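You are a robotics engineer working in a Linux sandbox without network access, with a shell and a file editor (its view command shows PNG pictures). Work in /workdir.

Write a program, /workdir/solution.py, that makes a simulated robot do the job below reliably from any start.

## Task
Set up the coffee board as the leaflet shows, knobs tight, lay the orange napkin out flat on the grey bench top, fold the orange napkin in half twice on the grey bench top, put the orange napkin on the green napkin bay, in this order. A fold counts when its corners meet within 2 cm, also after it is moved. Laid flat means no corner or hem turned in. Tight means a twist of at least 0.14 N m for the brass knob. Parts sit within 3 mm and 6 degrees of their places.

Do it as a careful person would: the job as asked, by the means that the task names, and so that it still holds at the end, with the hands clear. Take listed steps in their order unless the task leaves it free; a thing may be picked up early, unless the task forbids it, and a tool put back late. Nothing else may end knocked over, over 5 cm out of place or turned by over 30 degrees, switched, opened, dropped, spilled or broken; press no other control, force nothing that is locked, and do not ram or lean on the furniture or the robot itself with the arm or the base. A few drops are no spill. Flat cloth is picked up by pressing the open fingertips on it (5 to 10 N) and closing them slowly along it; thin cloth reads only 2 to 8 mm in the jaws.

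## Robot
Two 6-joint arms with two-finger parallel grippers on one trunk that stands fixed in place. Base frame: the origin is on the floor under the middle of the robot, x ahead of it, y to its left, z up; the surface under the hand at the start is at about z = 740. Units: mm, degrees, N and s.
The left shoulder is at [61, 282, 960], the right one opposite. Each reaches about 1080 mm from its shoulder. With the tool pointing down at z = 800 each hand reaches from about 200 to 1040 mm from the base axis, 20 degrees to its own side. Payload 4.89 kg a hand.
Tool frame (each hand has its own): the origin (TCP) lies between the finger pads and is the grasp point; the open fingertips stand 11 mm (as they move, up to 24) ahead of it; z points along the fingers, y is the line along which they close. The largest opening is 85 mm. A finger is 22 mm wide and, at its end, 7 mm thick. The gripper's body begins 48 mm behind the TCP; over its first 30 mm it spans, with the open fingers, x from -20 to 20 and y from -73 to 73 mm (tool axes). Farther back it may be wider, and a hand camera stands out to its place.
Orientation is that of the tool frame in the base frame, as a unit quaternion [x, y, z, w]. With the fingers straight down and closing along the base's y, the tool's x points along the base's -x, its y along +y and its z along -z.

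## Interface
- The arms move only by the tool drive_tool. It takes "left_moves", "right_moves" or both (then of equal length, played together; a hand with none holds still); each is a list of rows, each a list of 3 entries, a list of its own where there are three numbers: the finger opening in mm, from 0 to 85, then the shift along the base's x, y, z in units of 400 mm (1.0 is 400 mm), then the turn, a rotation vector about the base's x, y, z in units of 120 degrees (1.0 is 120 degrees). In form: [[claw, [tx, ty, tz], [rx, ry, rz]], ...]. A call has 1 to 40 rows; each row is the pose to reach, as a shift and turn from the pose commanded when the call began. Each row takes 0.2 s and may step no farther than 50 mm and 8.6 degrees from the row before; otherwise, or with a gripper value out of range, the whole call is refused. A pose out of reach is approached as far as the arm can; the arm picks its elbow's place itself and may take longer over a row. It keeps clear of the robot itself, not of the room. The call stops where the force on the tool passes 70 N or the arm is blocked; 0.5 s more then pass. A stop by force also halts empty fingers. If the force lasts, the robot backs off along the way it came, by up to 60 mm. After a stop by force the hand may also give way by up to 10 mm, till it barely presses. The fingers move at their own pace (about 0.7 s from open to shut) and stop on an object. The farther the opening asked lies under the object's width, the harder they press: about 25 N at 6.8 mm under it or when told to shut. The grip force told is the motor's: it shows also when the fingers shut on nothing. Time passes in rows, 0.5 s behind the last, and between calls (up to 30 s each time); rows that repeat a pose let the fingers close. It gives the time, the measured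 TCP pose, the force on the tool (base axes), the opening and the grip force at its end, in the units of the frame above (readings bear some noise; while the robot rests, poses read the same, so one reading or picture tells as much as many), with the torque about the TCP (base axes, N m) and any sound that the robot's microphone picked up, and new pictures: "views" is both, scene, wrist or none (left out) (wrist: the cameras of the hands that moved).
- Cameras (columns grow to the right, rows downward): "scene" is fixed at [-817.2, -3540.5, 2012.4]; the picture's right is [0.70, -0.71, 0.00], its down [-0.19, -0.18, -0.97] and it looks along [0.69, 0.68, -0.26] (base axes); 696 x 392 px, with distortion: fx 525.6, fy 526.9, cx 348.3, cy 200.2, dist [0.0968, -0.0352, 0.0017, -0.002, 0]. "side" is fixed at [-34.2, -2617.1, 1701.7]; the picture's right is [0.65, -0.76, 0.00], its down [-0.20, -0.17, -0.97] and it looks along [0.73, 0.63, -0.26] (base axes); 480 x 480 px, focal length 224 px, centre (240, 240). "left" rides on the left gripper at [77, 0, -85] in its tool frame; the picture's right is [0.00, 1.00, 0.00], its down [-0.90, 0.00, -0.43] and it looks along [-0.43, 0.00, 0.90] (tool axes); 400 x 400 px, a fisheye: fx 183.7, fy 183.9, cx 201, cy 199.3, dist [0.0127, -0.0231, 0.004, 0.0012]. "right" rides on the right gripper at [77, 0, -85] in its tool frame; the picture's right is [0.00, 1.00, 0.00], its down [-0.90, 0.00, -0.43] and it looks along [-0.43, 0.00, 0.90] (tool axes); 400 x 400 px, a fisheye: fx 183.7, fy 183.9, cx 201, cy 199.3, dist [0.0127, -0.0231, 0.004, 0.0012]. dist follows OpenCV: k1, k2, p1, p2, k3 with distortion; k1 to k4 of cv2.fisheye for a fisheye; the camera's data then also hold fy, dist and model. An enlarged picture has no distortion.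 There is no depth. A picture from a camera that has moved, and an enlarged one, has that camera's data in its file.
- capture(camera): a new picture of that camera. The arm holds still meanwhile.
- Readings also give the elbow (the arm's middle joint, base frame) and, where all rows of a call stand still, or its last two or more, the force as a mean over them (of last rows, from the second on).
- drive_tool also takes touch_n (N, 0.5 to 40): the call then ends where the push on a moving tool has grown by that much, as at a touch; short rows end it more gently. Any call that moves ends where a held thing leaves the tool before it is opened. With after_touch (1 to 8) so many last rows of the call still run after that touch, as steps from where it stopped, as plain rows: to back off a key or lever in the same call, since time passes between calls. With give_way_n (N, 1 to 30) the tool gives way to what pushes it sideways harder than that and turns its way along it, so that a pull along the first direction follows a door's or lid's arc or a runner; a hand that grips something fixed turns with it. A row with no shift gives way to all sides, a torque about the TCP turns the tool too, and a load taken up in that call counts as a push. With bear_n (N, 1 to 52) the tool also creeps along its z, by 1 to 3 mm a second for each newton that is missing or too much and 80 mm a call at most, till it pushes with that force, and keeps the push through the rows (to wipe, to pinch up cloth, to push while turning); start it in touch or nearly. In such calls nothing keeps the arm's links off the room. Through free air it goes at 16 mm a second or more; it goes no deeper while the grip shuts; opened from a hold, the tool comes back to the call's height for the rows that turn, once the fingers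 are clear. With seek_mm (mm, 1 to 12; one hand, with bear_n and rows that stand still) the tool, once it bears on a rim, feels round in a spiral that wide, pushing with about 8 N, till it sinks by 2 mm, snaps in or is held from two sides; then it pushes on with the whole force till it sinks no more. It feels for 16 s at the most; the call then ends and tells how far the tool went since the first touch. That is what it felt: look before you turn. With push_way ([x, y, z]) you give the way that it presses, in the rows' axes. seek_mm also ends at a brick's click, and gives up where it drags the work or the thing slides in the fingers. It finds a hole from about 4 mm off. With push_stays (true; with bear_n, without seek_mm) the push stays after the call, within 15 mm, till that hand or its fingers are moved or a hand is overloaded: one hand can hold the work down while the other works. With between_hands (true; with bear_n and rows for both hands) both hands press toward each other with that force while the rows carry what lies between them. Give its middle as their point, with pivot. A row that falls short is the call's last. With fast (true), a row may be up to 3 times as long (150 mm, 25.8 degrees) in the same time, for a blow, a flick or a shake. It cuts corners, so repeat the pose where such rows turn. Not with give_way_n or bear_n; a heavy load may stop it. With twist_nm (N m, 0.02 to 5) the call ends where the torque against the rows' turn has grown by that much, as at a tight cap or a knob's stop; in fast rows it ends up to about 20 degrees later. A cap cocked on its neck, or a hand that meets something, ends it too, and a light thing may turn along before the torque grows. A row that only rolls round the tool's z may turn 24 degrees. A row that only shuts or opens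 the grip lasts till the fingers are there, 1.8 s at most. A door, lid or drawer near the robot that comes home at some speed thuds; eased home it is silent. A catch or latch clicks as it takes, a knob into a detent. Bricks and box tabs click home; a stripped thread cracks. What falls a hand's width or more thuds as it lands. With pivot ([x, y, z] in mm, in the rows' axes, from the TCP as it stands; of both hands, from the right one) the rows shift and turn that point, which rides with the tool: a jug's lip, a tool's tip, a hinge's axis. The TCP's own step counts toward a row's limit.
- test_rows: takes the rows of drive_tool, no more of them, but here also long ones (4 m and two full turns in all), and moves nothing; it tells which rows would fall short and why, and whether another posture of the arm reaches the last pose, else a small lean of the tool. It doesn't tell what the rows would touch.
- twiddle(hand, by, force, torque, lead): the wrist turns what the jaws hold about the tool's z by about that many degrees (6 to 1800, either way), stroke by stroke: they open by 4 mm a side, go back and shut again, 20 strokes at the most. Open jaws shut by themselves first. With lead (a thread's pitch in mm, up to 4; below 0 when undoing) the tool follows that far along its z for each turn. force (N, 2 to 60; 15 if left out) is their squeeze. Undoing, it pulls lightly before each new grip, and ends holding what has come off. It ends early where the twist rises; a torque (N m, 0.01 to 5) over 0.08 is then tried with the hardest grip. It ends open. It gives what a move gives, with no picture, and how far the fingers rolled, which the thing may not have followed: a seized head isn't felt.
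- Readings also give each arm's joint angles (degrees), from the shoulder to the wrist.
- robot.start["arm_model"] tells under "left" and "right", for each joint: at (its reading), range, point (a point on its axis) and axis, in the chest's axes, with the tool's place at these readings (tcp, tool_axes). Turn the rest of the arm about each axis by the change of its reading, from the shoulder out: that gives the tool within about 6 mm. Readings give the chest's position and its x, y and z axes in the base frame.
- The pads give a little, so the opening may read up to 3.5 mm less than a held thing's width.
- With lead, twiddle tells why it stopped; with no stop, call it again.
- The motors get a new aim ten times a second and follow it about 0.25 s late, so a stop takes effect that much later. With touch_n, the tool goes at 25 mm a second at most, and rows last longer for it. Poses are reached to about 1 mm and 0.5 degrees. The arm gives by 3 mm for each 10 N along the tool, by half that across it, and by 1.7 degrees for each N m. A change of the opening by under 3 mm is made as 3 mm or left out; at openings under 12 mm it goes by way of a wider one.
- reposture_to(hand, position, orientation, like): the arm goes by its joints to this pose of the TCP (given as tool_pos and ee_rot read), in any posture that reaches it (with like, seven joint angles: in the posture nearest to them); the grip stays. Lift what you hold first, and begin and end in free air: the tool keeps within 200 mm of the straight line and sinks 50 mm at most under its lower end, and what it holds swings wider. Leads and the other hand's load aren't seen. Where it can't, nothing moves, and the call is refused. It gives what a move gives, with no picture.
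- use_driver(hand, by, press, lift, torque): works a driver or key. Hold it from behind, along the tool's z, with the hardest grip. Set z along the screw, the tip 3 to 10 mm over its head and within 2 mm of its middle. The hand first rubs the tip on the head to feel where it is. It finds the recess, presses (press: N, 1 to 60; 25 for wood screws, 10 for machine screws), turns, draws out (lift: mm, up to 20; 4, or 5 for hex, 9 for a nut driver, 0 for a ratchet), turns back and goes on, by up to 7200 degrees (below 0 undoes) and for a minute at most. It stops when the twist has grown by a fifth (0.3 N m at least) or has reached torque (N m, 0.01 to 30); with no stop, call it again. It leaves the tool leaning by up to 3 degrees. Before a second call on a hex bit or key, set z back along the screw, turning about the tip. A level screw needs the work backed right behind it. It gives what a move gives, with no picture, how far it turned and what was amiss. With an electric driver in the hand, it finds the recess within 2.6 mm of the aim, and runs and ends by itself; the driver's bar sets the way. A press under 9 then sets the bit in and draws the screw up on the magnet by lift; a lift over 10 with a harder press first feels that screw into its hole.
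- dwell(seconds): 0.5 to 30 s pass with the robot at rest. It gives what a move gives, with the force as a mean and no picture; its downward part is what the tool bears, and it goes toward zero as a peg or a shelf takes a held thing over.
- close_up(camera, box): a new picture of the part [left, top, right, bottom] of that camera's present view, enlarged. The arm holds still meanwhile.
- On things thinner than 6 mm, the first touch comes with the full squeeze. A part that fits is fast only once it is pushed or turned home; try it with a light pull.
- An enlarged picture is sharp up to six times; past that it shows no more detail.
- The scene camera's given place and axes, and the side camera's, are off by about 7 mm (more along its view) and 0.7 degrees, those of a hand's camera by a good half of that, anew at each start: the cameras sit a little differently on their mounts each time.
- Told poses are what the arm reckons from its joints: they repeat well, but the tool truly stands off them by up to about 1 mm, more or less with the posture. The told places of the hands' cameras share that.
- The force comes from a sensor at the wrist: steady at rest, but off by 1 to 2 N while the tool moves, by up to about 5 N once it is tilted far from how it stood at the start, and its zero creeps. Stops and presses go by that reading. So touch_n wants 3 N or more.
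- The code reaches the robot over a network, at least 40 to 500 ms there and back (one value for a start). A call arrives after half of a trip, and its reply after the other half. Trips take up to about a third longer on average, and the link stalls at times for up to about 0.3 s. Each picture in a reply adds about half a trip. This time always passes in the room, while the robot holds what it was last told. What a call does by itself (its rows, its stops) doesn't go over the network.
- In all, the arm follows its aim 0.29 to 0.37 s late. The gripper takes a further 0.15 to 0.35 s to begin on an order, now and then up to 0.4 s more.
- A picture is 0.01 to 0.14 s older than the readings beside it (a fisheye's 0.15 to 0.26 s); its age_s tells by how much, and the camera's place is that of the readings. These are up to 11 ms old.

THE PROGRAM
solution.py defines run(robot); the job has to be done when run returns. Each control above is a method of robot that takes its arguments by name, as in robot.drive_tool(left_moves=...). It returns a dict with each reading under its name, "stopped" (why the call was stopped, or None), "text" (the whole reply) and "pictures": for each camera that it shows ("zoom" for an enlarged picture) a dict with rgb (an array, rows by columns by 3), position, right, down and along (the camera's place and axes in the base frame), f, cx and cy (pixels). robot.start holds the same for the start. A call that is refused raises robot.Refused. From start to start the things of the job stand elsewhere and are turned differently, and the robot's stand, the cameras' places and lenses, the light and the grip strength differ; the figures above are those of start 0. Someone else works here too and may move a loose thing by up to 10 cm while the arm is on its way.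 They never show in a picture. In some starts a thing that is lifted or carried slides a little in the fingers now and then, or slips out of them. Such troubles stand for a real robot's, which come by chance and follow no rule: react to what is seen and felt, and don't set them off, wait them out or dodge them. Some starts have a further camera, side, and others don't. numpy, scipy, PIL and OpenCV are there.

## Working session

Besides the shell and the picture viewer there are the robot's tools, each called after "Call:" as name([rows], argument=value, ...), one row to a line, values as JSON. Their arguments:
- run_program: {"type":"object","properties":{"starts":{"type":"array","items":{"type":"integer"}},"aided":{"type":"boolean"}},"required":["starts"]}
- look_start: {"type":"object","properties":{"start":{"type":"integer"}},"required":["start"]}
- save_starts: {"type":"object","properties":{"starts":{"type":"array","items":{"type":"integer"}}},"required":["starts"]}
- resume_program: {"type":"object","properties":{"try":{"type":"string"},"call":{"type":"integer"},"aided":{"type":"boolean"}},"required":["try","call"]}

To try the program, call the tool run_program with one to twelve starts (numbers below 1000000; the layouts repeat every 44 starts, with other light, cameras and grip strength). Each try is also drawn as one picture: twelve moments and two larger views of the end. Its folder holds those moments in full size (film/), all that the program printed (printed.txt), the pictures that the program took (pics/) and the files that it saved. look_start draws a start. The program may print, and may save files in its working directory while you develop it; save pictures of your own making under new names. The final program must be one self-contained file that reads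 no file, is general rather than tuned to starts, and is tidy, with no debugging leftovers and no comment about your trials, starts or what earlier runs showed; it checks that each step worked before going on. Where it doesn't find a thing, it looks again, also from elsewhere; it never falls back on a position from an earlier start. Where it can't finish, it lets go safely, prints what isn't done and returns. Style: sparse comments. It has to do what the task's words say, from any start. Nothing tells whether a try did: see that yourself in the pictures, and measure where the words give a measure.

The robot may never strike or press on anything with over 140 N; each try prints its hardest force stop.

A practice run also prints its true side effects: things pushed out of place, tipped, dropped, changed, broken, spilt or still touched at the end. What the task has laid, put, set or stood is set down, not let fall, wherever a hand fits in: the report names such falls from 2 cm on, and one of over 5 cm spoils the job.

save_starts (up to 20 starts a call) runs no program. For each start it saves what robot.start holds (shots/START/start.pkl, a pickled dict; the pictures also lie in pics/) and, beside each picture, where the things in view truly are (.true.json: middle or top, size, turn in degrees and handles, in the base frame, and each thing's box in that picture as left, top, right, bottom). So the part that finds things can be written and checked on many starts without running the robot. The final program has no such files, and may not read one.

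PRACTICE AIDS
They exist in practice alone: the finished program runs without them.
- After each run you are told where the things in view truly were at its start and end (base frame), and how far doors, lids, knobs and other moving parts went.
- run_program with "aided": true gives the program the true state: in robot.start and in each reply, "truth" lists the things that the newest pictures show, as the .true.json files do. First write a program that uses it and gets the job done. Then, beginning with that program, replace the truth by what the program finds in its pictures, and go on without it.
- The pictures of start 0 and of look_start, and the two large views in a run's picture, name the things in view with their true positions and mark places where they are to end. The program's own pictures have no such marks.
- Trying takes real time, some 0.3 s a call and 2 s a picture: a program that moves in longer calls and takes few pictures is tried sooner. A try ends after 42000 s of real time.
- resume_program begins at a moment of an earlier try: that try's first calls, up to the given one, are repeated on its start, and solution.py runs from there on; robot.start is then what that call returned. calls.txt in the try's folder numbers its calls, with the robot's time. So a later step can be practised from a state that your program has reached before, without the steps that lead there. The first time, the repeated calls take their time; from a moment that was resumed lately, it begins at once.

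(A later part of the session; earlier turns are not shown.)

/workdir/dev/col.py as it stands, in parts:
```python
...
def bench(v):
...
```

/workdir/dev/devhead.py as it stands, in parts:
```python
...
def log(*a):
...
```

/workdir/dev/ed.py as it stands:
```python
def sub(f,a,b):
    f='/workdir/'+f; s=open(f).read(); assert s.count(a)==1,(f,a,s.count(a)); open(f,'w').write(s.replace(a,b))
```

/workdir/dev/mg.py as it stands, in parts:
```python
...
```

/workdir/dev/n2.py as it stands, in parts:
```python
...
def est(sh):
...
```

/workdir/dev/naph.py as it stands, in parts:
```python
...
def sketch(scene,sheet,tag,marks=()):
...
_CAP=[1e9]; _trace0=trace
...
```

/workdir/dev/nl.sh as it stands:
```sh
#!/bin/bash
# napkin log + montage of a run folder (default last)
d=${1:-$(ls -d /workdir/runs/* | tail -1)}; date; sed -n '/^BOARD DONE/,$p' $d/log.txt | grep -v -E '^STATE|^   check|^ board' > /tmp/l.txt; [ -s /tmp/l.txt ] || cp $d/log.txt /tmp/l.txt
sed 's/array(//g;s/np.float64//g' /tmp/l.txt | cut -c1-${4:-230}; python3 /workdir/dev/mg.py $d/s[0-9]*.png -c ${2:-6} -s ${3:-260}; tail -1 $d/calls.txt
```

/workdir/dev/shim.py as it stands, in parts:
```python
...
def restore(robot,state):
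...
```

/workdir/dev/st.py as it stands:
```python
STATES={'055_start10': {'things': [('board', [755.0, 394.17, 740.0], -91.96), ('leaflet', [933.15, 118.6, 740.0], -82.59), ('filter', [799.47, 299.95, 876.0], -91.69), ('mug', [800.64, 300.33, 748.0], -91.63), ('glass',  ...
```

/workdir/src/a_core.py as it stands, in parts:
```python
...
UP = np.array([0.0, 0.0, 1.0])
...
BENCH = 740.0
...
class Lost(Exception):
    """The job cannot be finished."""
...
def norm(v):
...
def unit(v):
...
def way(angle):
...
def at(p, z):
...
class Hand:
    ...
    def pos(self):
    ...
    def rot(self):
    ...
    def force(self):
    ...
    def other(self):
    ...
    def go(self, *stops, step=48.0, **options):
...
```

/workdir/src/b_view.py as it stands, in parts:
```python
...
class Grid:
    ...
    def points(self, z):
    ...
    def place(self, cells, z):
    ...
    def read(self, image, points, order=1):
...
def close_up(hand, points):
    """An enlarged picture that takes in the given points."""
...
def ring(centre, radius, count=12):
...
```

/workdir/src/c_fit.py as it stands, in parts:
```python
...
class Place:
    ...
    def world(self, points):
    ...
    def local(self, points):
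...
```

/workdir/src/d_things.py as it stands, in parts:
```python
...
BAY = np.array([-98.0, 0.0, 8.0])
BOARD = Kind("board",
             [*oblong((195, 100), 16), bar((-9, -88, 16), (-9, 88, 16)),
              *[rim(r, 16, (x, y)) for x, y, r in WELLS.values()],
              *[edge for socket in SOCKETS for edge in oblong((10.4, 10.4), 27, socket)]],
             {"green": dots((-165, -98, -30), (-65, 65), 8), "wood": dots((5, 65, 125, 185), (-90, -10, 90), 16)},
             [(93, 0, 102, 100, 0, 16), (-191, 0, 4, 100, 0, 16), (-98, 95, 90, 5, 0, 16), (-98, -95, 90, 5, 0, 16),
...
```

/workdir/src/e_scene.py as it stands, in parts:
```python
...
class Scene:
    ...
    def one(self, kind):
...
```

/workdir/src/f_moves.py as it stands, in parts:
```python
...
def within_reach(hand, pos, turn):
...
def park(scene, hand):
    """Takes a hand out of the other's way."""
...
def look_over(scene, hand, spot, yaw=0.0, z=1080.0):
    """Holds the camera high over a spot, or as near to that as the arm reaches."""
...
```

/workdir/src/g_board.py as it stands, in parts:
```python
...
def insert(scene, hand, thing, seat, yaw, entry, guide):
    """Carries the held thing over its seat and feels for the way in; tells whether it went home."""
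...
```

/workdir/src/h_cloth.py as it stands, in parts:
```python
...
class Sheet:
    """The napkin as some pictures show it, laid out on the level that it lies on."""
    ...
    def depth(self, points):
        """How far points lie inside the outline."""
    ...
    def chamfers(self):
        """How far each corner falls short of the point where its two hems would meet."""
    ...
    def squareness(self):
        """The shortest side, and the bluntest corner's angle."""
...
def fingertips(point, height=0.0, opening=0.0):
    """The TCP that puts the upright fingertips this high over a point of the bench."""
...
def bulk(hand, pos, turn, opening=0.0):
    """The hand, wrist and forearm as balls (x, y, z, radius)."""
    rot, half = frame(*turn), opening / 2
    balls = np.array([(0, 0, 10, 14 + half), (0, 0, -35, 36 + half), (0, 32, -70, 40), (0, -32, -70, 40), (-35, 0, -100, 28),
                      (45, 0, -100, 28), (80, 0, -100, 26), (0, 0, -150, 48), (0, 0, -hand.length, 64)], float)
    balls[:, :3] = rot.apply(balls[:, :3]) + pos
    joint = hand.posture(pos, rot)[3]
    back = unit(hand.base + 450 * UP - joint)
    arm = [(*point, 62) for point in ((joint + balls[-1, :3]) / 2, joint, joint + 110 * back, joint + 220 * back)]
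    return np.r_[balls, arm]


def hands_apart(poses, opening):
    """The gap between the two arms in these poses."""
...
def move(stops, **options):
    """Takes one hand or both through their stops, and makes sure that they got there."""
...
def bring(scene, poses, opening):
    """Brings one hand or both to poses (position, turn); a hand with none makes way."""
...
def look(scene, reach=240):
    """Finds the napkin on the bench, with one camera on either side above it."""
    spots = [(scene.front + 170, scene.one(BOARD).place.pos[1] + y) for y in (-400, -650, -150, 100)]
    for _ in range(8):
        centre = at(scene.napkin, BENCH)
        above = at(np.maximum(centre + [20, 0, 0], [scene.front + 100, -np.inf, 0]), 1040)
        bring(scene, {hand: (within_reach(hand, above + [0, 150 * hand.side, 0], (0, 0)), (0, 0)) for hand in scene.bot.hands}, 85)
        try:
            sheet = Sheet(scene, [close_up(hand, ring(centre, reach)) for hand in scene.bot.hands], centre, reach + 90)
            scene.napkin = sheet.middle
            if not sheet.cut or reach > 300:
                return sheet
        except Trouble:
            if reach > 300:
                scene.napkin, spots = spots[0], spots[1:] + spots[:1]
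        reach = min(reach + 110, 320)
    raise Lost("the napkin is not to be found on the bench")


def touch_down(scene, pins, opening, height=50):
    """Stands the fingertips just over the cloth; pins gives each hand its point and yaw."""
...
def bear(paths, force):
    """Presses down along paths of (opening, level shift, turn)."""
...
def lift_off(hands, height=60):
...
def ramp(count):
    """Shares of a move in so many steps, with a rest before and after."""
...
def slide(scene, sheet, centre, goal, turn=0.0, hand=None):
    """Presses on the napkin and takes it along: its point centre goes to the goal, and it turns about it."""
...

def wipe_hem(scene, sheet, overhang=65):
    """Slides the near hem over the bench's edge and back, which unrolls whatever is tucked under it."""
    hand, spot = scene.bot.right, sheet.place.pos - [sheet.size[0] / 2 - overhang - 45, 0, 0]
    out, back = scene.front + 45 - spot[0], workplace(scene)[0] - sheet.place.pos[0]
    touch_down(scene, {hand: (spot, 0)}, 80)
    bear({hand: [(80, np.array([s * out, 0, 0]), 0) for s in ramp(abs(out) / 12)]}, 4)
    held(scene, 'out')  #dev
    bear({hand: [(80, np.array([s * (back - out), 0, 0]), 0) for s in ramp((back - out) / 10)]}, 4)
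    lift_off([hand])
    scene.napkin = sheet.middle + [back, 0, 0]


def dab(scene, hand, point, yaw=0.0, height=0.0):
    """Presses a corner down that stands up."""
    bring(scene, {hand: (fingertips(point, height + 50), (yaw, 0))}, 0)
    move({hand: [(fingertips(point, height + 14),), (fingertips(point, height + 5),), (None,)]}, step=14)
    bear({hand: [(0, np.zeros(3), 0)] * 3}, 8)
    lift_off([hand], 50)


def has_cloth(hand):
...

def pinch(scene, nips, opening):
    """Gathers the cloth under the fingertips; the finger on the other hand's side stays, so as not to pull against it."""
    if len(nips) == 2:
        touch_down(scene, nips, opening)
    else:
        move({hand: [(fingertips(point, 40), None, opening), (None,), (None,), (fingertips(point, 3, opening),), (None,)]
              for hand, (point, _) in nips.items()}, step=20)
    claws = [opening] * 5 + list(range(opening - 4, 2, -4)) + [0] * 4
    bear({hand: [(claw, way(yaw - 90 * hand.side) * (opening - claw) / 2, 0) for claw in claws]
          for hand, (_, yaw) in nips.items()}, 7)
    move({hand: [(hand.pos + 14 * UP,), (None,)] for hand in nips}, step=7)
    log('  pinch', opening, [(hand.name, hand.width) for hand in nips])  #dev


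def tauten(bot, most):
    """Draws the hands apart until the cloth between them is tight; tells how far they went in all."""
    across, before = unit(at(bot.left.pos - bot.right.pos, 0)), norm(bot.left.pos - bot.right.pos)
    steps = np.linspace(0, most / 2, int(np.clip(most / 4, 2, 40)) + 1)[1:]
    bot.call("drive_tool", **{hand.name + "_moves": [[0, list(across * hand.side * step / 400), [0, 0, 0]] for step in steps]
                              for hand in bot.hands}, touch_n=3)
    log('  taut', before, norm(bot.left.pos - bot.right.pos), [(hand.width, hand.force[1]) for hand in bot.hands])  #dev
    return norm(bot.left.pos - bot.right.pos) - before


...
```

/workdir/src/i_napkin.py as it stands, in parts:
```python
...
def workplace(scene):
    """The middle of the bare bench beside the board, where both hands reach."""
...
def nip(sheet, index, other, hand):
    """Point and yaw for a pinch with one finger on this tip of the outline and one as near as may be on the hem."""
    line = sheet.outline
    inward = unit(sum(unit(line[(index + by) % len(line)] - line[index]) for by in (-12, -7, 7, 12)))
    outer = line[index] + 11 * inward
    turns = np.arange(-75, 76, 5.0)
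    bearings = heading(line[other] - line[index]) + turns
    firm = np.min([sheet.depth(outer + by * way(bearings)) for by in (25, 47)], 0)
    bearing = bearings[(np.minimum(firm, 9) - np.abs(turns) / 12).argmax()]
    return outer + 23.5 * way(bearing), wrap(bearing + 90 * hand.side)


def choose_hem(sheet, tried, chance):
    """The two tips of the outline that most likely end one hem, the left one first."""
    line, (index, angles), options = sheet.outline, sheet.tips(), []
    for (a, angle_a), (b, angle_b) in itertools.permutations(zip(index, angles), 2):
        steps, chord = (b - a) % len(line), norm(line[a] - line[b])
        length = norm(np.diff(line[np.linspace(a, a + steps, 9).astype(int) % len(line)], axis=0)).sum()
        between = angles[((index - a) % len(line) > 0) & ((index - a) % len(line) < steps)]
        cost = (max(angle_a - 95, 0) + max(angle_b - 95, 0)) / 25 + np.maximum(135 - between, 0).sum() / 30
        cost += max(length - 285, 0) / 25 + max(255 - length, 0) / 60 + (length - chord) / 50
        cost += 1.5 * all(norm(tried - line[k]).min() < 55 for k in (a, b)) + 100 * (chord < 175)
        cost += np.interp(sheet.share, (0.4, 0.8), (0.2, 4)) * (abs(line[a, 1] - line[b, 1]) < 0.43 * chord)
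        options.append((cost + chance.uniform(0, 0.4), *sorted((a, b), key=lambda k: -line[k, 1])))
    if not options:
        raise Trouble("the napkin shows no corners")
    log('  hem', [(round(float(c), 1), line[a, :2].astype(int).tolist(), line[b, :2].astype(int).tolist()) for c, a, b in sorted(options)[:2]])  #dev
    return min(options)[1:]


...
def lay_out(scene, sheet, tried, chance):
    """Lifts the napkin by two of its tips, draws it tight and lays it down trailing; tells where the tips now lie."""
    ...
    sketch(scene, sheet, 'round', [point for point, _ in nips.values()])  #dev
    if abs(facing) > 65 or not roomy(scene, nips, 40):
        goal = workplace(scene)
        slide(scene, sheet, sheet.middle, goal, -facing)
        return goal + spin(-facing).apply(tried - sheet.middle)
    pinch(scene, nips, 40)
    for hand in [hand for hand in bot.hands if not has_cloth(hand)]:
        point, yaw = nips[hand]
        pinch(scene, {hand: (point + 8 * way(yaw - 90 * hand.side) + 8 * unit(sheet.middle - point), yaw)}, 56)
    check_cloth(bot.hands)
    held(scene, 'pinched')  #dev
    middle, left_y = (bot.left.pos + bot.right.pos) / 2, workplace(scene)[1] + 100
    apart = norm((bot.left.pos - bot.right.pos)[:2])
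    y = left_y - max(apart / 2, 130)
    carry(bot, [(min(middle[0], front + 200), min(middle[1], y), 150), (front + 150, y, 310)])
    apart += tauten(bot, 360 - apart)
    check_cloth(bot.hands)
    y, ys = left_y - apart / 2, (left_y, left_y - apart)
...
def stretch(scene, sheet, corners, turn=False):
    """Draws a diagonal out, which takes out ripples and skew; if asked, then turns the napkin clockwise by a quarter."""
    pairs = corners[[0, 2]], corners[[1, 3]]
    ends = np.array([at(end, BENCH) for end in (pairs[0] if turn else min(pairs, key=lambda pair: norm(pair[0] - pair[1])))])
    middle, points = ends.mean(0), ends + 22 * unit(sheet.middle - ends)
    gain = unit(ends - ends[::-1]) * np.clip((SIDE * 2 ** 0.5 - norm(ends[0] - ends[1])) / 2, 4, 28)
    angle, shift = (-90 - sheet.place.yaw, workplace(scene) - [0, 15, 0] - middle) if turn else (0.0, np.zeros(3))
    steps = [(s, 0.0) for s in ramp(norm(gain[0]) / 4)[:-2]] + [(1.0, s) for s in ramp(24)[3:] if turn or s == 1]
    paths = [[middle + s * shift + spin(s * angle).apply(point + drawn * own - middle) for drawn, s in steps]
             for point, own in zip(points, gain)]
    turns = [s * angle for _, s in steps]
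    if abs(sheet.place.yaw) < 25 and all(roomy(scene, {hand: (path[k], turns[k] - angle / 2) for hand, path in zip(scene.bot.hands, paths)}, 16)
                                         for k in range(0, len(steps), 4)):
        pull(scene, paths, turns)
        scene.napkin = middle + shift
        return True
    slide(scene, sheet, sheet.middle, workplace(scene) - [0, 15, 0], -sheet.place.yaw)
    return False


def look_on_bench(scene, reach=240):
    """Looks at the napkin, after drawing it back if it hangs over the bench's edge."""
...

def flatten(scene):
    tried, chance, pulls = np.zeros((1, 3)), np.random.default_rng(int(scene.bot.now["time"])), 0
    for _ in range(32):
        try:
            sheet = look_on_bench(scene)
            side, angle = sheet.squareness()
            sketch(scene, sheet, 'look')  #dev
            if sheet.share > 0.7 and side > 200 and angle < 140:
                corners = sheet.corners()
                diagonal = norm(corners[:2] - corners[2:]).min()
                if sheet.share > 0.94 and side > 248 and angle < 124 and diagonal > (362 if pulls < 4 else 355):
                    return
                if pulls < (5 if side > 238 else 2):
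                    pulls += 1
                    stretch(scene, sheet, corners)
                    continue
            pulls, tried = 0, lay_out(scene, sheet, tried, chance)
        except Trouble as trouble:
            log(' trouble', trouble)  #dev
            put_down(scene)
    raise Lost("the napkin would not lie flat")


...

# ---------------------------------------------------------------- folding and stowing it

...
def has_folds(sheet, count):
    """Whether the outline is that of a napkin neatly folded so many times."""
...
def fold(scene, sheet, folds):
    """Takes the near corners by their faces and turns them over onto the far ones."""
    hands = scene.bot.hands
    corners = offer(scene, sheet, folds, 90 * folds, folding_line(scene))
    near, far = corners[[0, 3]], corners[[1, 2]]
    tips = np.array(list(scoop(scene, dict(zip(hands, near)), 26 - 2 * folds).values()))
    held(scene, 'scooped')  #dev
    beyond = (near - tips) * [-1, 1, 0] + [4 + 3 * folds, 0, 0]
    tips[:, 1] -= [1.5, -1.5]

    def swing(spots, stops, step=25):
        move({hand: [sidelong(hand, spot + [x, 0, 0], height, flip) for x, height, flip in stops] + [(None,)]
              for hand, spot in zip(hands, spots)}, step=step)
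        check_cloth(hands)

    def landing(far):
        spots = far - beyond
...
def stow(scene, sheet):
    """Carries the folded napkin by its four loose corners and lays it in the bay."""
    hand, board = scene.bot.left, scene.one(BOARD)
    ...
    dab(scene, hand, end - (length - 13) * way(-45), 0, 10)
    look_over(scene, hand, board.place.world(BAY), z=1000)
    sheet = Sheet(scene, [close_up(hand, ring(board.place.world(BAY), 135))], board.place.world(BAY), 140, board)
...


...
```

```bash
cd /workdir && dev/nl.sh runs/056_start10 6 260
```

```text
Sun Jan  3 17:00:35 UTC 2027
s1 t1084 c3 look sh 0.94 size [271,273] yaw 17 at [698,-2] sq [252,112] | open 0.93 sides [262,262,266,243] diag 372 358 z [1,1,3,1]
   est [266,263,262,253] diag [367,371] chamfer [1,14,0,4]
s2 t1103 c11 slid sh 0.93 size [272,269] yaw 3 at [643,3] sq [252,106] | open 0.93 sides [270,263,261,244] diag 371 362 z [1,1,2,1]
   est [266,261,259,254] diag [367,368] chamfer [2,10,1,6]
   out c15 [] sides [208,262,211,239] diag 329 324 z [-68,1,3,-52]
s3 t1124 c20 wiped sh 0.94 size [269,276] yaw 2 at [627,6] sq [244,113] | open 0.93 sides [261,265,267,235] diag 372 355 z [1,1,3,1]
   est [257,265,265,244] diag [367,362] chamfer [2,14,0,6]
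  pull -91.58 [[-1.9,  0.5,  4.2]), [ 1. , -1.3,  5.5])]
turned? True
s4 t1141 c27 turned sh 0.96 size [275,272] yaw 2 at [637,-10] sq [251,109] | open 0.96 sides [266,268,268,244] diag 389 350 z [1,1,2,1]
   est [253,262,269,265] diag [357,383] chamfer [5,4,10,1]
   out c31 [] sides [266,218,270,218] diag 350 341 z [1,1,-57,-42]
s5 t1162 c36 wiped sh 0.91 size [264,275] yaw -5 at [625,-13] sq [238,106] | open 0.9 sides [266,233,262,269] diag 373 355 z [1,1,2,1]
   est [263,262,228,259] diag [349,366] chamfer [5,3,8,2]
  pull -84.94 [[-2.4,  0. ,  5.7]), [ 1.4, -0.9,  4.1])]
turned? True
s6 t1179 c43 turned sh 0.97 size [279,273] yaw 0 at [634,-18] sq [261,114] | open 0.97 sides [265,265,268,272] diag 376 380 z [1,1,2,1]
   est [265,268,262,265] diag [371,378] chamfer [1,7,3,12]
   out c47 [] sides [221,264,231,269] diag 350 348 z [1,-50,-50,1]
s7 t1201 c52 wiped sh 0.76 size [223,272] yaw -2 at [606,-17] sq [211,105] | open 0.76 sides [216,250,221,275] diag 340 343 z [1,1,1,1]
   est [218,270,210,249] diag [335,338] chamfer [4,6,2,8]
  pull -87.75 [[-1.3,  0.6,  5.7]), [ 1.2, -1.2,  3.7])]
turned? True
s8 t1218 c59 turned sh 0.96 size [278,270] yaw -4 at [639,-9] sq [257,104] | open 0.94 sides [268,266,263,274] diag 390 367 z [1,1,3,1]
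   est [264,259,269,264] diag [363,383] chamfer [7,5,5,4]
   out c63 [] sides [268,231,271,222] diag 348 354 z [-63,-34,3,1]
s9 t1239 c68 wiped sh 0.89 size [259,270] yaw -4 at [618,-5] sq [236,105] | open 0.88 sides [257,240,272,263] diag 372 357 z [1,1,4,1]
   est [235,268,257,254] diag [352,365] chamfer [7,3,4,2]
  pull -86.47 [[-0.9,  0.1,  3.8]), [ 1.8, -1. ,  5. ])]
turned? True
s10 t1256 c75 turned sh 1.00 size [275,273] yaw -2 at [640,-7] sq [267,105] | open 0.99 sides [275,271,273,276] diag 387 388 z [1,1,3,1]
   est [270,266,270,270] diag [381,381] chamfer [3,7,3,4]
  pull 0.0 [[-2.1, -1.1,  5.3]), [0.8, 1.5, 4.3])]
s11 t1268 c82 pulled sh 1.00 size [276,274] yaw -2 at [640,-7] sq [266,105] | open 0.99 sides [275,271,273,276] diag 386 388 z [1,1,3,1]
   est [270,268,272,271] diag [382,382] chamfer [2,7,1,4]
524 1268.5 s close_up
```

View /workdir/dev/m.png

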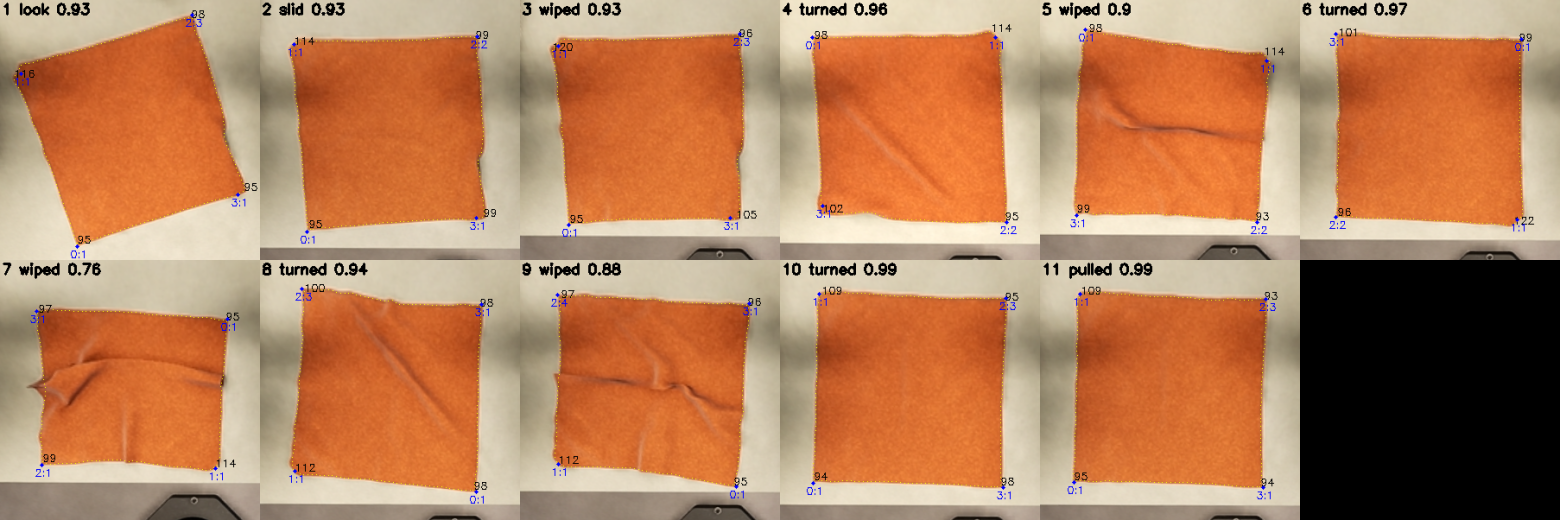

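```bash
cd /workdir
sed -n 443,451p runs/055_start3/trace.txt | cut -c1-600; grep -n "fell short\|short\|keeps clear\|itself" runs/055_start*/trace.txt | cut -c1-50 | awk -F: '{print $1}' | uniq -c
```

```text
443 t=1137.4 rt=2259 drive_tool {} left [464.0, 33.4, 815.0] w=40.4 F=[0.7, 0.1, 1.0] right [460.1, -114.9, 814.2] w=40.4 F=[0.1, -0.6, -0.2]  ['head pan, tilt: [10.8, 49.7]']
444 t=1139.0 rt=2263 drive_tool {} left [464.2, 32.4, 765.7] w=40.4 F=[1.0, -0.3, 1.1] right [459.9, -114.0, 766.3] w=40.4 F=[0.4, -0.4, -0.3]  ['head pan, tilt: [10.8, 49.7]']
445 t=1143.4 rt=2289 drive_tool {'bear_n': 7} left [465.6, 19.2, 766.3] w=2.0 F=[0.6, 28.3, 5.1] right [463.6, -100.0, 765.6] w=2.0 F=[0.2, -27.5, 6.5]  ['head pan, tilt: [10.8, 49.7]']
446 t=1144.8 rt=2299 drive_tool {} left [464.6, 21.2, 776.8] w=2.0 F=[-0.4, 33.5, -1.6] right [463.4, -102.5, 776.4] w=2.0 F=[0.7, -33.1, 1.3]  ['head pan, tilt: [10.8, 49.7]']
447 t=1146.2 rt=2308 drive_tool {} left [465.4, 4.0, 853.5] w=2.0 F=[-2.4, 32.3, 7.5] right [463.1, -120.6, 855.6] w=2.0 F=[2.7, -32.4, -8.5]  ['left hand out of reach, approached as far as the arm can: row 3 (row 3: the arm would meet the other arm; short by 11.0 mm and 0.0 degrees)', 'head pan, tilt: [10.8, 49.7]']
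448 t=1147.8 rt=2318 drive_tool {} left [465.6, 6.0, 850.5] w=28.8 F=[-1.4, 37.2, 0.7]  ['head pan, tilt: [10.8, 49.7]']
449 t=1148.9 rt=2322 drive_tool {} left [465.6, 6.0, 850.5] w=28.8 F=[-1.2, 37.3, 0.7]  ['left hand out of reach, approached as far as the arm can: row 1 (row 1: the arm would meet the other arm; short by 10.0 mm and 0.0 degrees)', 'head pan, tilt: [10.8, 49.7]']
450 t=1150.3 rt=2330 drive_tool {} left [465.6, 6.0, 850.5] w=28.8 F=[-1.6, 36.9, 0.6]  ['head pan, tilt: [10.8, 49.7]']
451 t=1151.3 rt=2334 drive_tool {} left [465.6, 6.0, 850.5] w=28.8 F=[-1.4, 36.8, 0.9]  ['left hand out of reach, approached as far as the arm can: row 1 (row 1: the arm would meet the other arm; short by 10.0 mm and 0.0 degrees)', 'head pan, tilt: [10.8, 49.7]']
      6 runs/055_start3/trace.txt
```

```bash
cd /workdir && python3 - <<'E'
import sys; sys.path.insert(0,'/workdir/dev')
from ed import sub
H,I='src/h_cloth.py','src/i_napkin.py'
sub(H,'''(0, 0, -35, 36 + half), (0, 32, -70, 40), (0, -32, -70, 40), (-35, 0, -100, 28),
                      (45, 0, -100, 28), (80, 0, -100, 26), (0, 0, -150, 48), (0, 0, -hand.length, 64)], float)''',
'''(0, 0, -35, 36 + half), (0, 39 + half / 4, -62, 27), (0, -39 - half / 4, -62, 27),
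                      (-35, 0, -100, 28), (45, 0, -100, 28), (80, 0, -100, 26), (0, 0, -150, 48), (0, 0, -hand.length, 64)], float)''')
s=open(H).read(); i,j=s.index('def wipe_hem'),s.index('def dab(')
s=s[:i]+'''def wipe_hem(scene, sheet):
    """Slides the near hem over the bench's edge and back, which unrolls whatever is tucked under it."""
    hand, centre = scene.bot.right, sheet.place.pos
    for lead, goal in ((-25, scene.front + sheet.size[0] / 2 - 65), (sheet.size[0] / 2 - 55, workplace(scene)[0])):
        shift = np.array([goal - centre[0], 0, 0])
        touch_down(scene, {hand: (centre + [lead, 0, 0], 0)}, 80)
        bear({hand: [(80, s * shift, 0) for s in ramp(norm(shift) / 11)]}, 4)
        lift_off([hand])
        scene.napkin = centre = centre + shift


'''+s[j:]
i,j=s.index('def pinch('),s.index('def tauten(')
s=s[:i]+'''def pinch(scene, nips, opening, level=0.0):
    """Gathers the cloth under the fingertips; where there is room the inner finger stays, so as not to pull against the other hand."""
    inward = {hand: way(yaw - 90 * hand.side) for hand, (_, yaw) in nips.items()}
    creep = 0.5
    if len(nips) == 2:
        while creep > 0 and hands_apart({hand: (fingertips(point + creep * opening * inward[hand]), (yaw, 0))
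                                         for hand, (point, yaw) in nips.items()}, 0) < 0:
            creep -= 0.0625
        touch_down(scene, nips, opening)
    else:
        creep = 0.0
        move({hand: [(fingertips(point, level + 40), None, opening), (None,), (None,), (fingertips(point, level + 3, opening),), (None,)]
              for hand, (point, _) in nips.items()}, step=20)
    claws = [opening] * 5 + list(range(opening - 4, 2, -4)) + [0] * 4
    bear({hand: [(claw, inward[hand] * (opening - claw) * creep, 0) for claw in claws] for hand in nips}, 7)
    move({hand: [(hand.pos + 14 * UP,), (None,)] for hand in nips}, step=7)
    log('  pinch', opening, creep, [(hand.name, hand.width, hand.force[1]) for hand in nips])  #dev


'''+s[j:]
open(H,'w').write(s)

sub(I,'''    bearing = bearings[(np.minimum(firm, 9) - np.abs(turns) / 12).argmax()]
''','''    cramped = np.maximum(84 + 23.5 * np.cos(np.radians(turns)) - norm(line[other] - line[index]) / 2, 0)
    bearing = bearings[(np.minimum(firm, 9) - np.abs(turns) / 12 - cramped / 2).argmax()]
''')
sub(I,'100 * (chord < 175)','max(205 - chord, 0) / 12')
sub(I,'''        pinch(scene, {hand: (point + 8 * way(yaw - 90 * hand.side) + 8 * unit(sheet.middle - point), yaw)}, 56)
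''','''        point = point + 8 * unit(sheet.middle - point)
        if hands_apart({hand: (fingertips(point), (yaw, 0)), hand.other: (hand.other.pos, hand.other.turn)}, 28) > 0:
            pinch(scene, {hand: (point, yaw)}, 56)
''')
sub(I,'''        scene.napkin = middle + shift
        return True
    slide(scene, sheet, sheet.middle, workplace(scene) - [0, 15, 0], -sheet.place.yaw)
    return False
''','''        scene.napkin = middle + shift
        return True
    slide(scene, sheet, sheet.middle, workplace(scene) - [0, 15, 0], -sheet.place.yaw)
    return False
''')
s=open(I).read(); i,j=s.index('def flatten('),s.index('# ---------------------------------------------------------------- folding and')
s=s[:i]+'''def faults(sheet, corners):
    """By how many mm the hems and corners, and the diagonals, fall short of a flat napkin's."""
    sides, diagonals = norm((corners - np.roll(corners, 1, 0))[:, :2]), norm((corners[:2] - corners[2:])[:, :2])
    log('   est', sides.round(), diagonals.round(), sheet.chamfers().round())  #dev
    return max(260 - sides.min(), sheet.chamfers().max() - 7.5, 200 * (0.95 - sheet.share)), 368 - diagonals.min()


def flatten(scene):
    """Lays the napkin out until it shows four corners, then stretches it and wipes out one hem after another."""
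    tried, chance = np.zeros((1, 3)), np.random.default_rng(int(scene.bot.now["time"]))
    touches, stalls, turned = 0, 0, False
    for attempt in range(60):
        try:
            sheet = look_on_bench(scene)
            side, angle = sheet.squareness()
            sketch(scene, sheet, 'look')  #dev
            if sheet.share > 0.68 and side > 190 and angle < 150:
                corners = sheet.corners()
                tucked, skewed = np.array(faults(sheet, corners)) > max(attempt - 20, 0) / 4
                if not tucked and not skewed:
                    return
                if touches < 12 and (touches or sheet.share > 0.84 or stalls > 1):
                    if turned and tucked and abs(sheet.place.yaw) < 15:
                        wipe_hem(scene, sheet)
                        turned = False
                    else:
                        turned = stretch(scene, sheet, corners, tucked and touches > 0)
                    touches, tried = touches + 1, np.zeros((1, 3))
                    continue
                stalls += 1
            touches, turned, tried = 0, False, lay_out(scene, sheet, tried, chance)
        except Trouble as trouble:
            log(' trouble', trouble)  #dev
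            put_down(scene)
    raise Lost("the napkin would not lie flat")


def put_down(scene):
    """After a mishap: lays down whatever of the napkin a hand still holds, and gets the hands clear."""
    holding = [hand for hand in scene.bot.hands if has_cloth(hand)][-1:]
    for hand in [hand for hand in scene.bot.hands if hand not in holding]:
        hand.go((None, None, max(hand.claw, 30)), (None,), (None,), (None,))
        below = hand.pos[0] < scene.front + 20 and hand.pos[2] < BENCH + 60
        back = hand.pos + ([-15, 60 * hand.side, 0] if below else [0, 25 * hand.side, 0] - hand.rot.apply(50 * UP))
        hand.go((back,), (at(back, max(back[2], 900)),), (at(back, max(back[2], 960)), (0, 0, 0)), step=25)
    for hand in holding:
        scene.napkin = workplace(scene)
        hand.go((at(hand.pos, max(hand.pos[2], 900)), (0, 0, 0)))
        hand.go((within_reach(hand, fingertips(hand.pos, 400), (0, 0)),))
        park(scene, hand.other)
        hand.go((fingertips(scene.napkin + [0, 130 * hand.side, 0], 400),), (fingertips(scene.napkin - [0, 110 * hand.side, 0], 12),),
                (None, None, 30), (None,), (None,), (None,), step=35)
        hand.go((hand.pos + 100 * UP,), step=20)


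'''+s[j:]
open(I,'w').write(s)
sub(I,'''    beyond = (near - tips) * [-1, 1, 0] + [4 + 3 * folds, 0, 0]
''','''    beyond = (near - tips) * [-1, 1, 0] + [4 + 3 * folds, -6 * folds, 0]
''')
s=open(I).read(); i=s.index("    look_over(scene, hand, board.place.world(BAY), z=1000)")
s=s[:i]+'''

def look_in_bay(scene):
    hand, board = scene.bot.left, scene.one(BOARD)
    look_over(scene, hand, board.place.world(BAY), z=1000)
    sheet = Sheet(scene, [close_up(hand, ring(board.place.world(BAY), 135))], board.place.world(BAY), 140, board)
    sketch(scene, sheet, 'bay')  #dev
    log('  bay', board.place.local(sheet.place.pos) - BAY, sheet.overhangs)  #dev
    return sheet


def fetch_back(scene, sheet):
    """Takes a napkin that lies badly in the bay back to the bench."""
    hand, bay = scene.bot.left, scene.one(BOARD).place.world(BAY)
    spots = sheet.grid.points(BENCH)[sheet.mask]
    spot = spots[(np.minimum(sheet.depth(spots), 32) - norm(spots - bay - [0, 30, 0]) / 4).argmax()]
    bring(scene, {hand: (fingertips(spot, 70), (0, 0))}, 56)
    pinch(scene, {hand: (spot, 0)}, 56, 16)
    put_down(scene)


def fold_and_stow(scene):
    """Each step begins with a look; a napkin that has lost its shape is laid flat anew."""
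    scene.napkin, folds = scene.cloth.mean(0) if len(scene.cloth) else workplace(scene), None
    for _ in range(18):
        try:
            if folds == 3:
                folds, sheet = None, look_in_bay(scene)
                if has_folds(sheet, 2) and norm((scene.one(BOARD).place.local(sheet.place.pos) - BAY)[:2]) < 22:
                    return
                fetch_back(scene, sheet)
            if folds is None:
                flatten(scene)
                log('FLAT', scene.bot.now['time'])  #dev
                folds = 0
            sheet = look_on_bench(scene, (240, 200, 160)[folds])
            sketch(scene, sheet, f'folds {folds}')  #dev
            if not has_folds(sheet, folds):
                folds = None
                continue
            if folds == 2:
                stow(scene, sheet)
            else:
                fold(scene, sheet, folds)
            folds += 1
        except Trouble as trouble:
            log(' trouble', trouble)  #dev
            put_down(scene)
    raise Lost("the napkin could not be folded neatly")
'''
open(I,'w').write(s)
sub(H,'''    spots = [(scene.front + 170, scene.one(BOARD).place.pos[1] + y) for y in (-400, -650, -150, 100)]''','''    spots = [(scene.front + 170, scene.one(BOARD).place.pos[1] + y) for y in (-400, -650, -150, 100)]''')
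E
cat > dev/n1.py <<'E'
import traceback
def run(robot):
    b,sc=restore(robot,STATES['055_start10']); sc.cloth=np.array([[697,-3,740.]]); _CAP[0]=b.now['time']+750
    try:
        fold_and_stow(sc); log('NAPKIN DONE',b.now['time'])
        fetch_back(sc,look_in_bay(sc)); sketch(sc,look_on_bench(sc),'fetched')
    except Exception as e: log('TROUBLE',traceback.format_exc())
E
dev/mk.sh dev/shim.py dev/st.py dev/naph.py dev/n1.py; grep -h "  taut" runs/055_start*/log.txt | awk '{printf "%d ",$2}'; echo; grep -h -o "  hem \[([0-9.]*, \[[-0-9, ]*\], \[[-0-9, ]*\]" runs/055_start*/log.txt | python3 -c "
import sys,re,math
print(sorted(int(math.dist(v[1:3],v[3:5])) for v in ([float(x) for x in re.findall(r'-?[\d.]+',l)] for l in sys.stdin)))"
```

```text
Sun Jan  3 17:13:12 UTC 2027
150 134 136 140 124 131 145 149 165 144 126 122 149 157 153 137 124 135 113 138 145 123 142 162 158 119 122 124 124 123 135 123 153 165 143 127 123 122 123 122 122 145 122 123 122 122 122 122 123 122 133 123 123 132 
[181, 181, 186, 187, 190, 193, 194, 194, 197, 197, 198, 202, 203, 204, 207, 207, 208, 208, 209, 210, 211, 212, 212, 212, 212, 213, 213, 214, 215, 216, 217, 217, 217, 217, 217, 219, 219, 220, 221, 223, 224, 227, 228, 228, 230, 231, 236, 238, 240, 240, 240, 240, 241, 244, 244, 246, 247, 250, 250, 251, 251, 252, 260, 262, 262, 262, 263, 265, 266]
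```

Call:
resume_program(try="055_start10", call=440, aided=true)

```text
start 10: the program ran to its end; ended at 1724 s after 274 calls; force stops 0; side effects: none; picture: runs/057_start10/film.png
truly, at the start (base frame, mm): coffee board middle [754.0, 394.0, 753.0], turned -92.0 degrees; stand bridge middle [782.0, 101.0, 745.0], turned -86.0 degrees; coffee dripper middle [586.0, 330.0, 771.0], turned -5.0 degrees; stand post middle [926.0, -51.0, 811.0], turned -63.0 degrees; stand post middle [951.0, -101.0, 811.0], turned -63.0 degrees; mesh filter middle [535.0, 428.0, 762.0], turned -7.0 degrees; enamel mug middle [574.0, 525.0, 770.0], turned -90.0 degrees; sugar pot middle [613.0, 639.0, 760.0], turned -99.0 degrees; milk pot middle [625.0, 136.0, 767.0], turned 81.0 degrees; small water glass middle [597.0, 238.0, 771.0], turned -3.0 degrees; sugar pot lid middle [509.0, 624.0, 752.0], turned -162.0 degrees; brass knob middle [727.0, -193.0, 748.0], turned 119.0 degrees; brass knob middle [729.0, -290.0, 748.0], turned -62.0 degrees; orange napkin middle [602.0, -31.0, 753.0], its own corners [[674.0, 78.0, 741.0], [687.0, 9.0, 741.0], [512.0, -97.0, 741.0], [474.0, -17.0, 741.0]], 37% lying open; grey bench top top [830.0, 200.0, 740.0], turned -90.0 degrees; green napkin bay top [757.0, 492.0, 748.0], turned -92.0 degrees
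truly, at the end (base frame, mm): coffee board middle [755.0, 394.0, 753.0], turned -92.0 degrees; stand bridge middle [800.0, 300.0, 863.0], turned 88.0 degrees; coffee dripper middle [800.0, 300.0, 887.0], turned 41.0 degrees; stand post middle [801.0, 358.0, 813.0], turned -4.0 degrees; stand post middle [798.0, 243.0, 813.0], turned -94.0 degrees; mesh filter middle [800.0, 300.0, 898.0], turned -24.0 degrees; enamel mug middle [790.0, 300.0, 778.0], turned -91.0 degrees; sugar pot middle [695.0, 364.0, 768.0], turned -130.0 degrees; milk pot middle [694.0, 299.0, 775.0], turned -176.0 degrees; small water glass middle [692.0, 237.0, 779.0], turned 55.0 degrees; sugar pot lid middle [695.0, 365.0, 793.0], turned 122.0 degrees; brass knob middle [798.0, 243.0, 876.0], turned 132.0 degrees; brass knob middle [801.0, 358.0, 876.0], turned -95.0 degrees; orange napkin middle [632.0, -90.0, 752.0], its own corners [[665.0, 28.0, 741.0], [568.0, -81.0, 757.0], [573.0, -79.0, 755.0], [565.0, -79.0, 744.0]], 23% lying open; grey bench top top [830.0, 200.0, 740.0], turned -90.0 degrees; green napkin bay top [757.0, 492.0, 748.0], turned -92.0 degrees
```

```bash
cd /workdir && dev/nl.sh runs/057_start10 7 220 180 | grep -v -E "pull|expected"
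```

```text
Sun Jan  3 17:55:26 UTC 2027
s1 t1084 c3 look sh 0.94 size [271,272] yaw 17 at [698,-3] sq [252,112] | open 0.93 sides [262,262,266,243] diag 372 358 z [1,1,3,1]
   est [252. 264. 265. 262.] [366. 371.] [ 2. 14. -0.  4.]
s2 t1096 c10 look sh 0.97 size [274,274] yaw 18 at [699,-7] sq [250,116] | open 0.96 sides [266,268,271,243] diag 386 354 z [1,1,3,1]
   est [253. 260. 268. 269.] [381. 361.] [ 3. 10. -0.  5.]
s3 t1113 c17 look sh 0.95 size [275,273] yaw 1 at [637,-9] sq [250,110] | open 0.94 sides [265,266,265,242] diag 390 342 z [1,1,3,1]
   est [260. 251. 263. 270.] [354. 384.] [ 5.  5. 11.  4.]
s4 t1140 c29 look sh 1.00 size [274,274] yaw -2 at [638,-11] sq [260,112] | open 0.98 sides [268,263,272,274] diag 389 372 z [1,1,4,2]
   est [267. 269. 265. 256.] [366. 381.] [2. 4. 9. 2.]
s5 t1156 c36 look sh 0.97 size [283,272] yaw 2 at [635,-14] sq [263,104] | open 0.95 sides [269,267,272,274] diag 376 389 z [1,1,5,1]
   est [264. 268. 269. 264.] [371. 382.] [1. 4. 3. 9.]
s6 t1183 c48 look sh 0.99 size [276,275] yaw 1 at [634,-12] sq [262,103] | open 0.99 sides [272,267,272,277] diag 381 388 z [1,1,3,1]
   est [263. 267. 271. 267.] [375. 380.] [2. 5. 4. 8.]
s7 t1199 c55 look sh 0.99 size [274,273] yaw 0 at [638,-8] sq [263,102] | open 0.97 sides [269,271,272,275] diag 389 380 z [1,1,3,1]
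   est [263. 267. 267. 270.] [373. 381.] [8. 4. 5. 2.]
s8 t1226 c67 look sh 1.00 size [276,275] yaw 1 at [636,-9] sq [264,102] | open 1.0 sides [271,271,275,276] diag 388 385 z [1,1,3,4]
   est [266. 268. 271. 270.] [379. 381.] [6. 3. 3. 4.]
FLAT 1226.4
s9 t1228 c70 folds 0 sh 1.01 size [276,275] yaw 1 at [637,-10] sq [265,102] | open 1.0 sides [271,271,275,276] diag 388 385 z [1,1,3,4]
s10 t1249 c78 lined sh 1.01 size [273,274] yaw 0 at [637,-131] sq [265,100] | open 0.99 sides [274,268,275,276] diag 388 385 z [1,1,3,3]
   edge x [-20,244,246,-24] true-est [[9,1,-17]] [[7,-1,0]] [[5,-2,-2]] [[6,-4,-14]]
  scoop [(1.5, [-1. ,  0.4,  0.4])), (1.5, [ 0. ,  1.3, -1.7]))]
   scooped c87 [0,9,-32]#1 [0,-2,-33]#0 [1.5, 1.5] sides [267,264,273,271] diag 381 379 z [22,20,3,3]
   far x [177,174] true-est [[2,0,1]] [[3,-2,1]]
   placed c92 [3,-9,-30]#1 [1,4,-32]#0 [1.5, 1.5] PAIRS [-11,0,29]=31 [-12,2,33]=35 top 36
   free c96 [] PAIRS [2,-3,6]=7 [-1,-1,3]=3 top 15
   dabbed c106 [] PAIRS [-62,31,6]=70 [38,58,0]=69 top 30
s12 t1326 c109 folds 1 sh 0.51 size [151,309] yaw 7 at [618,-67] sq [103,112] | open 0.52 PAIRS [-62,31,6]=70 [38,58,0]=69 top 30
s13 t1329 c112 look sh 0.51 size [152,305] yaw 7 at [617,-69] sq [103,112] | open 0.52 PAIRS [-62,31,6]=70 [38,58,0]=69 top 30
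  hem [(1.0, [546, 59], [563, -211]), (1.7, [677, 52], [703, -158])]
  pinch 40 0.5 [('left', 2.4, (-0.6)), ('right', 2.4, (-0.1))]
   pinched c116 [-37,57,6]#1 [-78,-59,10]#3 [2.4, 2.4] sides [258,65,271,74] diag 226 288 z [1,6,2,1]
  taut 169.4 197.9 [(2.4, (-2.2)), (2.4, (2.2))]
   laid c119 [-77,47,-2]#1 [-88,-44,2]#3 [2.4, 2.4] PAIRS [-16,42,5]=45 [42,24,0]=48 top 28
s15 t1358 c124 look sh 0.47 size [141,290] yaw 5 at [563,3] sq [100,112] | open 0.48 PAIRS [-2,44,6]=44 [35,25,0]=43 top 22
  hem [(0.8, [608, 150], [641, -111]), (2.8, [509, 142], [503, -124])]
  pinch 40 0.5 [('left', 2.0, (-0.1)), ('right', 2.0, (0.0))]
   pinched c128 [-2,7,11]#2 [-13,-23,10]#0 [2.0, 2.0] PAIRS [-11,16,5]=20 [32,53,0]=62 top 33
  taut 162.6 169.6 [(2.0, (-1.8)), (2.0, (1.3))]
   laid c131 [7,21,-8]#1 [-11,-26,2]#0 [2.0, 2.0] sides [217,237,273,274] diag 359 344 z [1,11,9,8]
s17 t1388 c136 look sh 0.97 size [276,270] yaw -3 at [647,23] sq [238,103] | open 0.96 sides [269,240,271,273] diag 377 368 z [2,8,9,9]
   est [267. 238. 265. 267.] [370. 362.] [1. 0. 2. 2.]
s18 t1400 c143 look sh 0.98 size [279,273] yaw -1 at [642,23] sq [260,103] | open 0.97 sides [268,265,273,274] diag 375 388 z [2,9,9,7]
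   est [268. 262. 267. 269.] [367. 386.] [3. 4. 2. 1.]
s19 t1411 c150 look sh 1.01 size [274,276] yaw -2 at [645,22] sq [267,102] | open 0.99 sides [269,272,274,275] diag 388 383 z [2,9,1,7]
   est [270. 268. 268. 270.] [383. 379.] [4. 3. 3. 2.]
FLAT 1411.9
s20 t1414 c153 folds 0 sh 1.01 size [274,277] yaw -2 at [645,23] sq [266,102] | open 0.99 sides [269,272,274,275] diag 388 383 z [2,9,1,7]
s21 t1435 c161 lined sh 1.01 size [274,277] yaw -1 at [638,-133] sq [267,99] | open 0.98 sides [269,272,276,276] diag 387 386 z [2,9,1,7]
   edge x [-21,247,248,-23] true-est [[0,1,-2]] [[5,-2,2]] [[5,-2,-1]] [[0,-3,-3]]
  scoop [(1.5, [-0.8, -1.2,  0. ])), (1.5, [ 1.2,  1.9, -3.2]))]
   scooped c170 [0,12,-32]#2 [0,-5,-31]#3 [1.5, 1.5] sides [269,257,271,271] diag 377 378 z [2,9,22,20]
   far x [184,182] true-est [[2,-1,4]] [[2,-1,1]]
   placed c175 [4,-14,-31]#2 [1,5,-30]#3 [1.5, 1.5] PAIRS [-17,6,23]=29 [-11,1,32]=34 top 34
   free c179 [] PAIRS [-2,5,1]=5 [1,-1,1]=2 top 11
   dabbed c189 [] PAIRS [-2,4,1]=5 [2,-1,1]=2 top 10
s23 t1513 c192 folds 1 sh 0.51 size [139,277] yaw -1 at [593,-135] sq [131,98] | open 0.5 PAIRS [-2,4,1]=5 [2,-1,1]=2 top 10
s24 t1533 c200 lined sh 0.51 size [278,138] yaw -2 at [640,-136] sq [130,97] | open 0.5 PAIRS [-5,-2,0]=5 [-1,3,2]=4 top 10
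   edge x [-22,249,251,-22] true-est [[1,3,-3],[-3,1,-4]] [[3,-2,-1],[2,0,1]] [[1,131,-6]] [[-2,131,-1]]
  scoop [(2.4, [-1.3, -5.8,  2. ])), (2.0, [0.8, 5.8, 0.1]))]
   scooped c209 [0,5,-31]#2 [-74,27,69]#2 [2.4, 2.0] PAIRS [-1,2,2]=3 [-2,-1,0]=2 top 21
   far x [177,173] true-est [[2,-1,0],[1,1,1]] [[5,134,-5]]
   placed c214 [1,-5,-32]#1 [-43,-42,85]#0 [2.0, 2.0] SPREAD 37 xy 18 [[8,-4,1],[-6,2,35],[-9,3,33],[7,-2,2]] top 35
   free c218 [] SPREAD 10 xy 10 [[3,-4,1],[-4,3,4],[-1,2,3],[3,-2,3]] top 15
   dabbed c223 [] SPREAD 10 xy 9 [[2,-4,1],[-4,3,4],[-2,2,3],[2,-2,3]] top 15
s26 t1598 c226 folds 2 sh 0.26 size [138,143] yaw -2 at [585,-136] sq [131,102] | open 0.26 SPREAD 10 xy 9 [[2,-4,1],[-4,3,4],[-2,2,3],[2,-2,3]] top 15
s27 t1618 c234 lined sh 0.26 size [142,139] yaw -0 at [574,2] sq [131,105] | open 0.27 SPREAD 10 xy 10 [[4,3,1],[-3,-4,3],[-2,-1,3],[2,3,3]] top 14
   edge x [-22,116,114,-21] true-est [[6,3,-11],[-4,-3,-4],[-3,-1,-4],[2,3,-8]] [[-132,2,-14]] [[-130,136,-14]] [[-5,129,-4]]
  scoop [(3.2, [-0.9,  0.4,  6.2]))]
   scooped c244 [-1,0,-32]#1 [3.2] SPREAD 9 xy 8 [[4,-1,21],[-4,-2,24],[-2,0,24],[1,2,25]] top 25
   hanging c245 [0,2,-32]#1 [2.8] SPREAD 7 xy 6 [[0,1,263],[-2,-3,269],[0,-1,268],[2,2,267]] top 269
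   placed c247 [-1,1,-32]#1 [2.8] SPREAD 7 xy 6 [[2,0,43],[-3,-2,48],[-1,0,47],[2,2,46]] top 48
   free c250 [] SPREAD 10 xy 9 [[-2,4,9],[0,-6,12],[0,-2,11],[2,4,12]] top 23
s28 t1684 c256 bay sh 0.26 size [143,140] yaw 1 at [750,491] sq [133,99] | open 0.26 SPREAD 10 xy 10 [[-1,4,9],[-1,-6,12],[0,-2,12],[2,4,12]] top 22
  bay [ 1.33 -8.52 -8.  ] False
NAPKIN DONE 1684.8
s29 t1686 c258 bay sh 0.26 size [141,140] yaw 1 at [750,491] sq [133,98] | open 0.26 SPREAD 10 xy 10 [[-1,4,9],[-1,-6,12],[0,-2,12],[2,4,12]] top 22
  bay [ 1.44 -7.82 -8.  ] False
  pinch 56 0.0 [('left', 3.2, (-0.6))]
s30 t1723 c272 fetched sh 0.23 size [138,167] yaw -12 at [642,-55] sq [74,163] | open 0.23 sides [147,6,14,146] diag 142 13 z [1,17,15,4]
714 1723.5 s close_up
```

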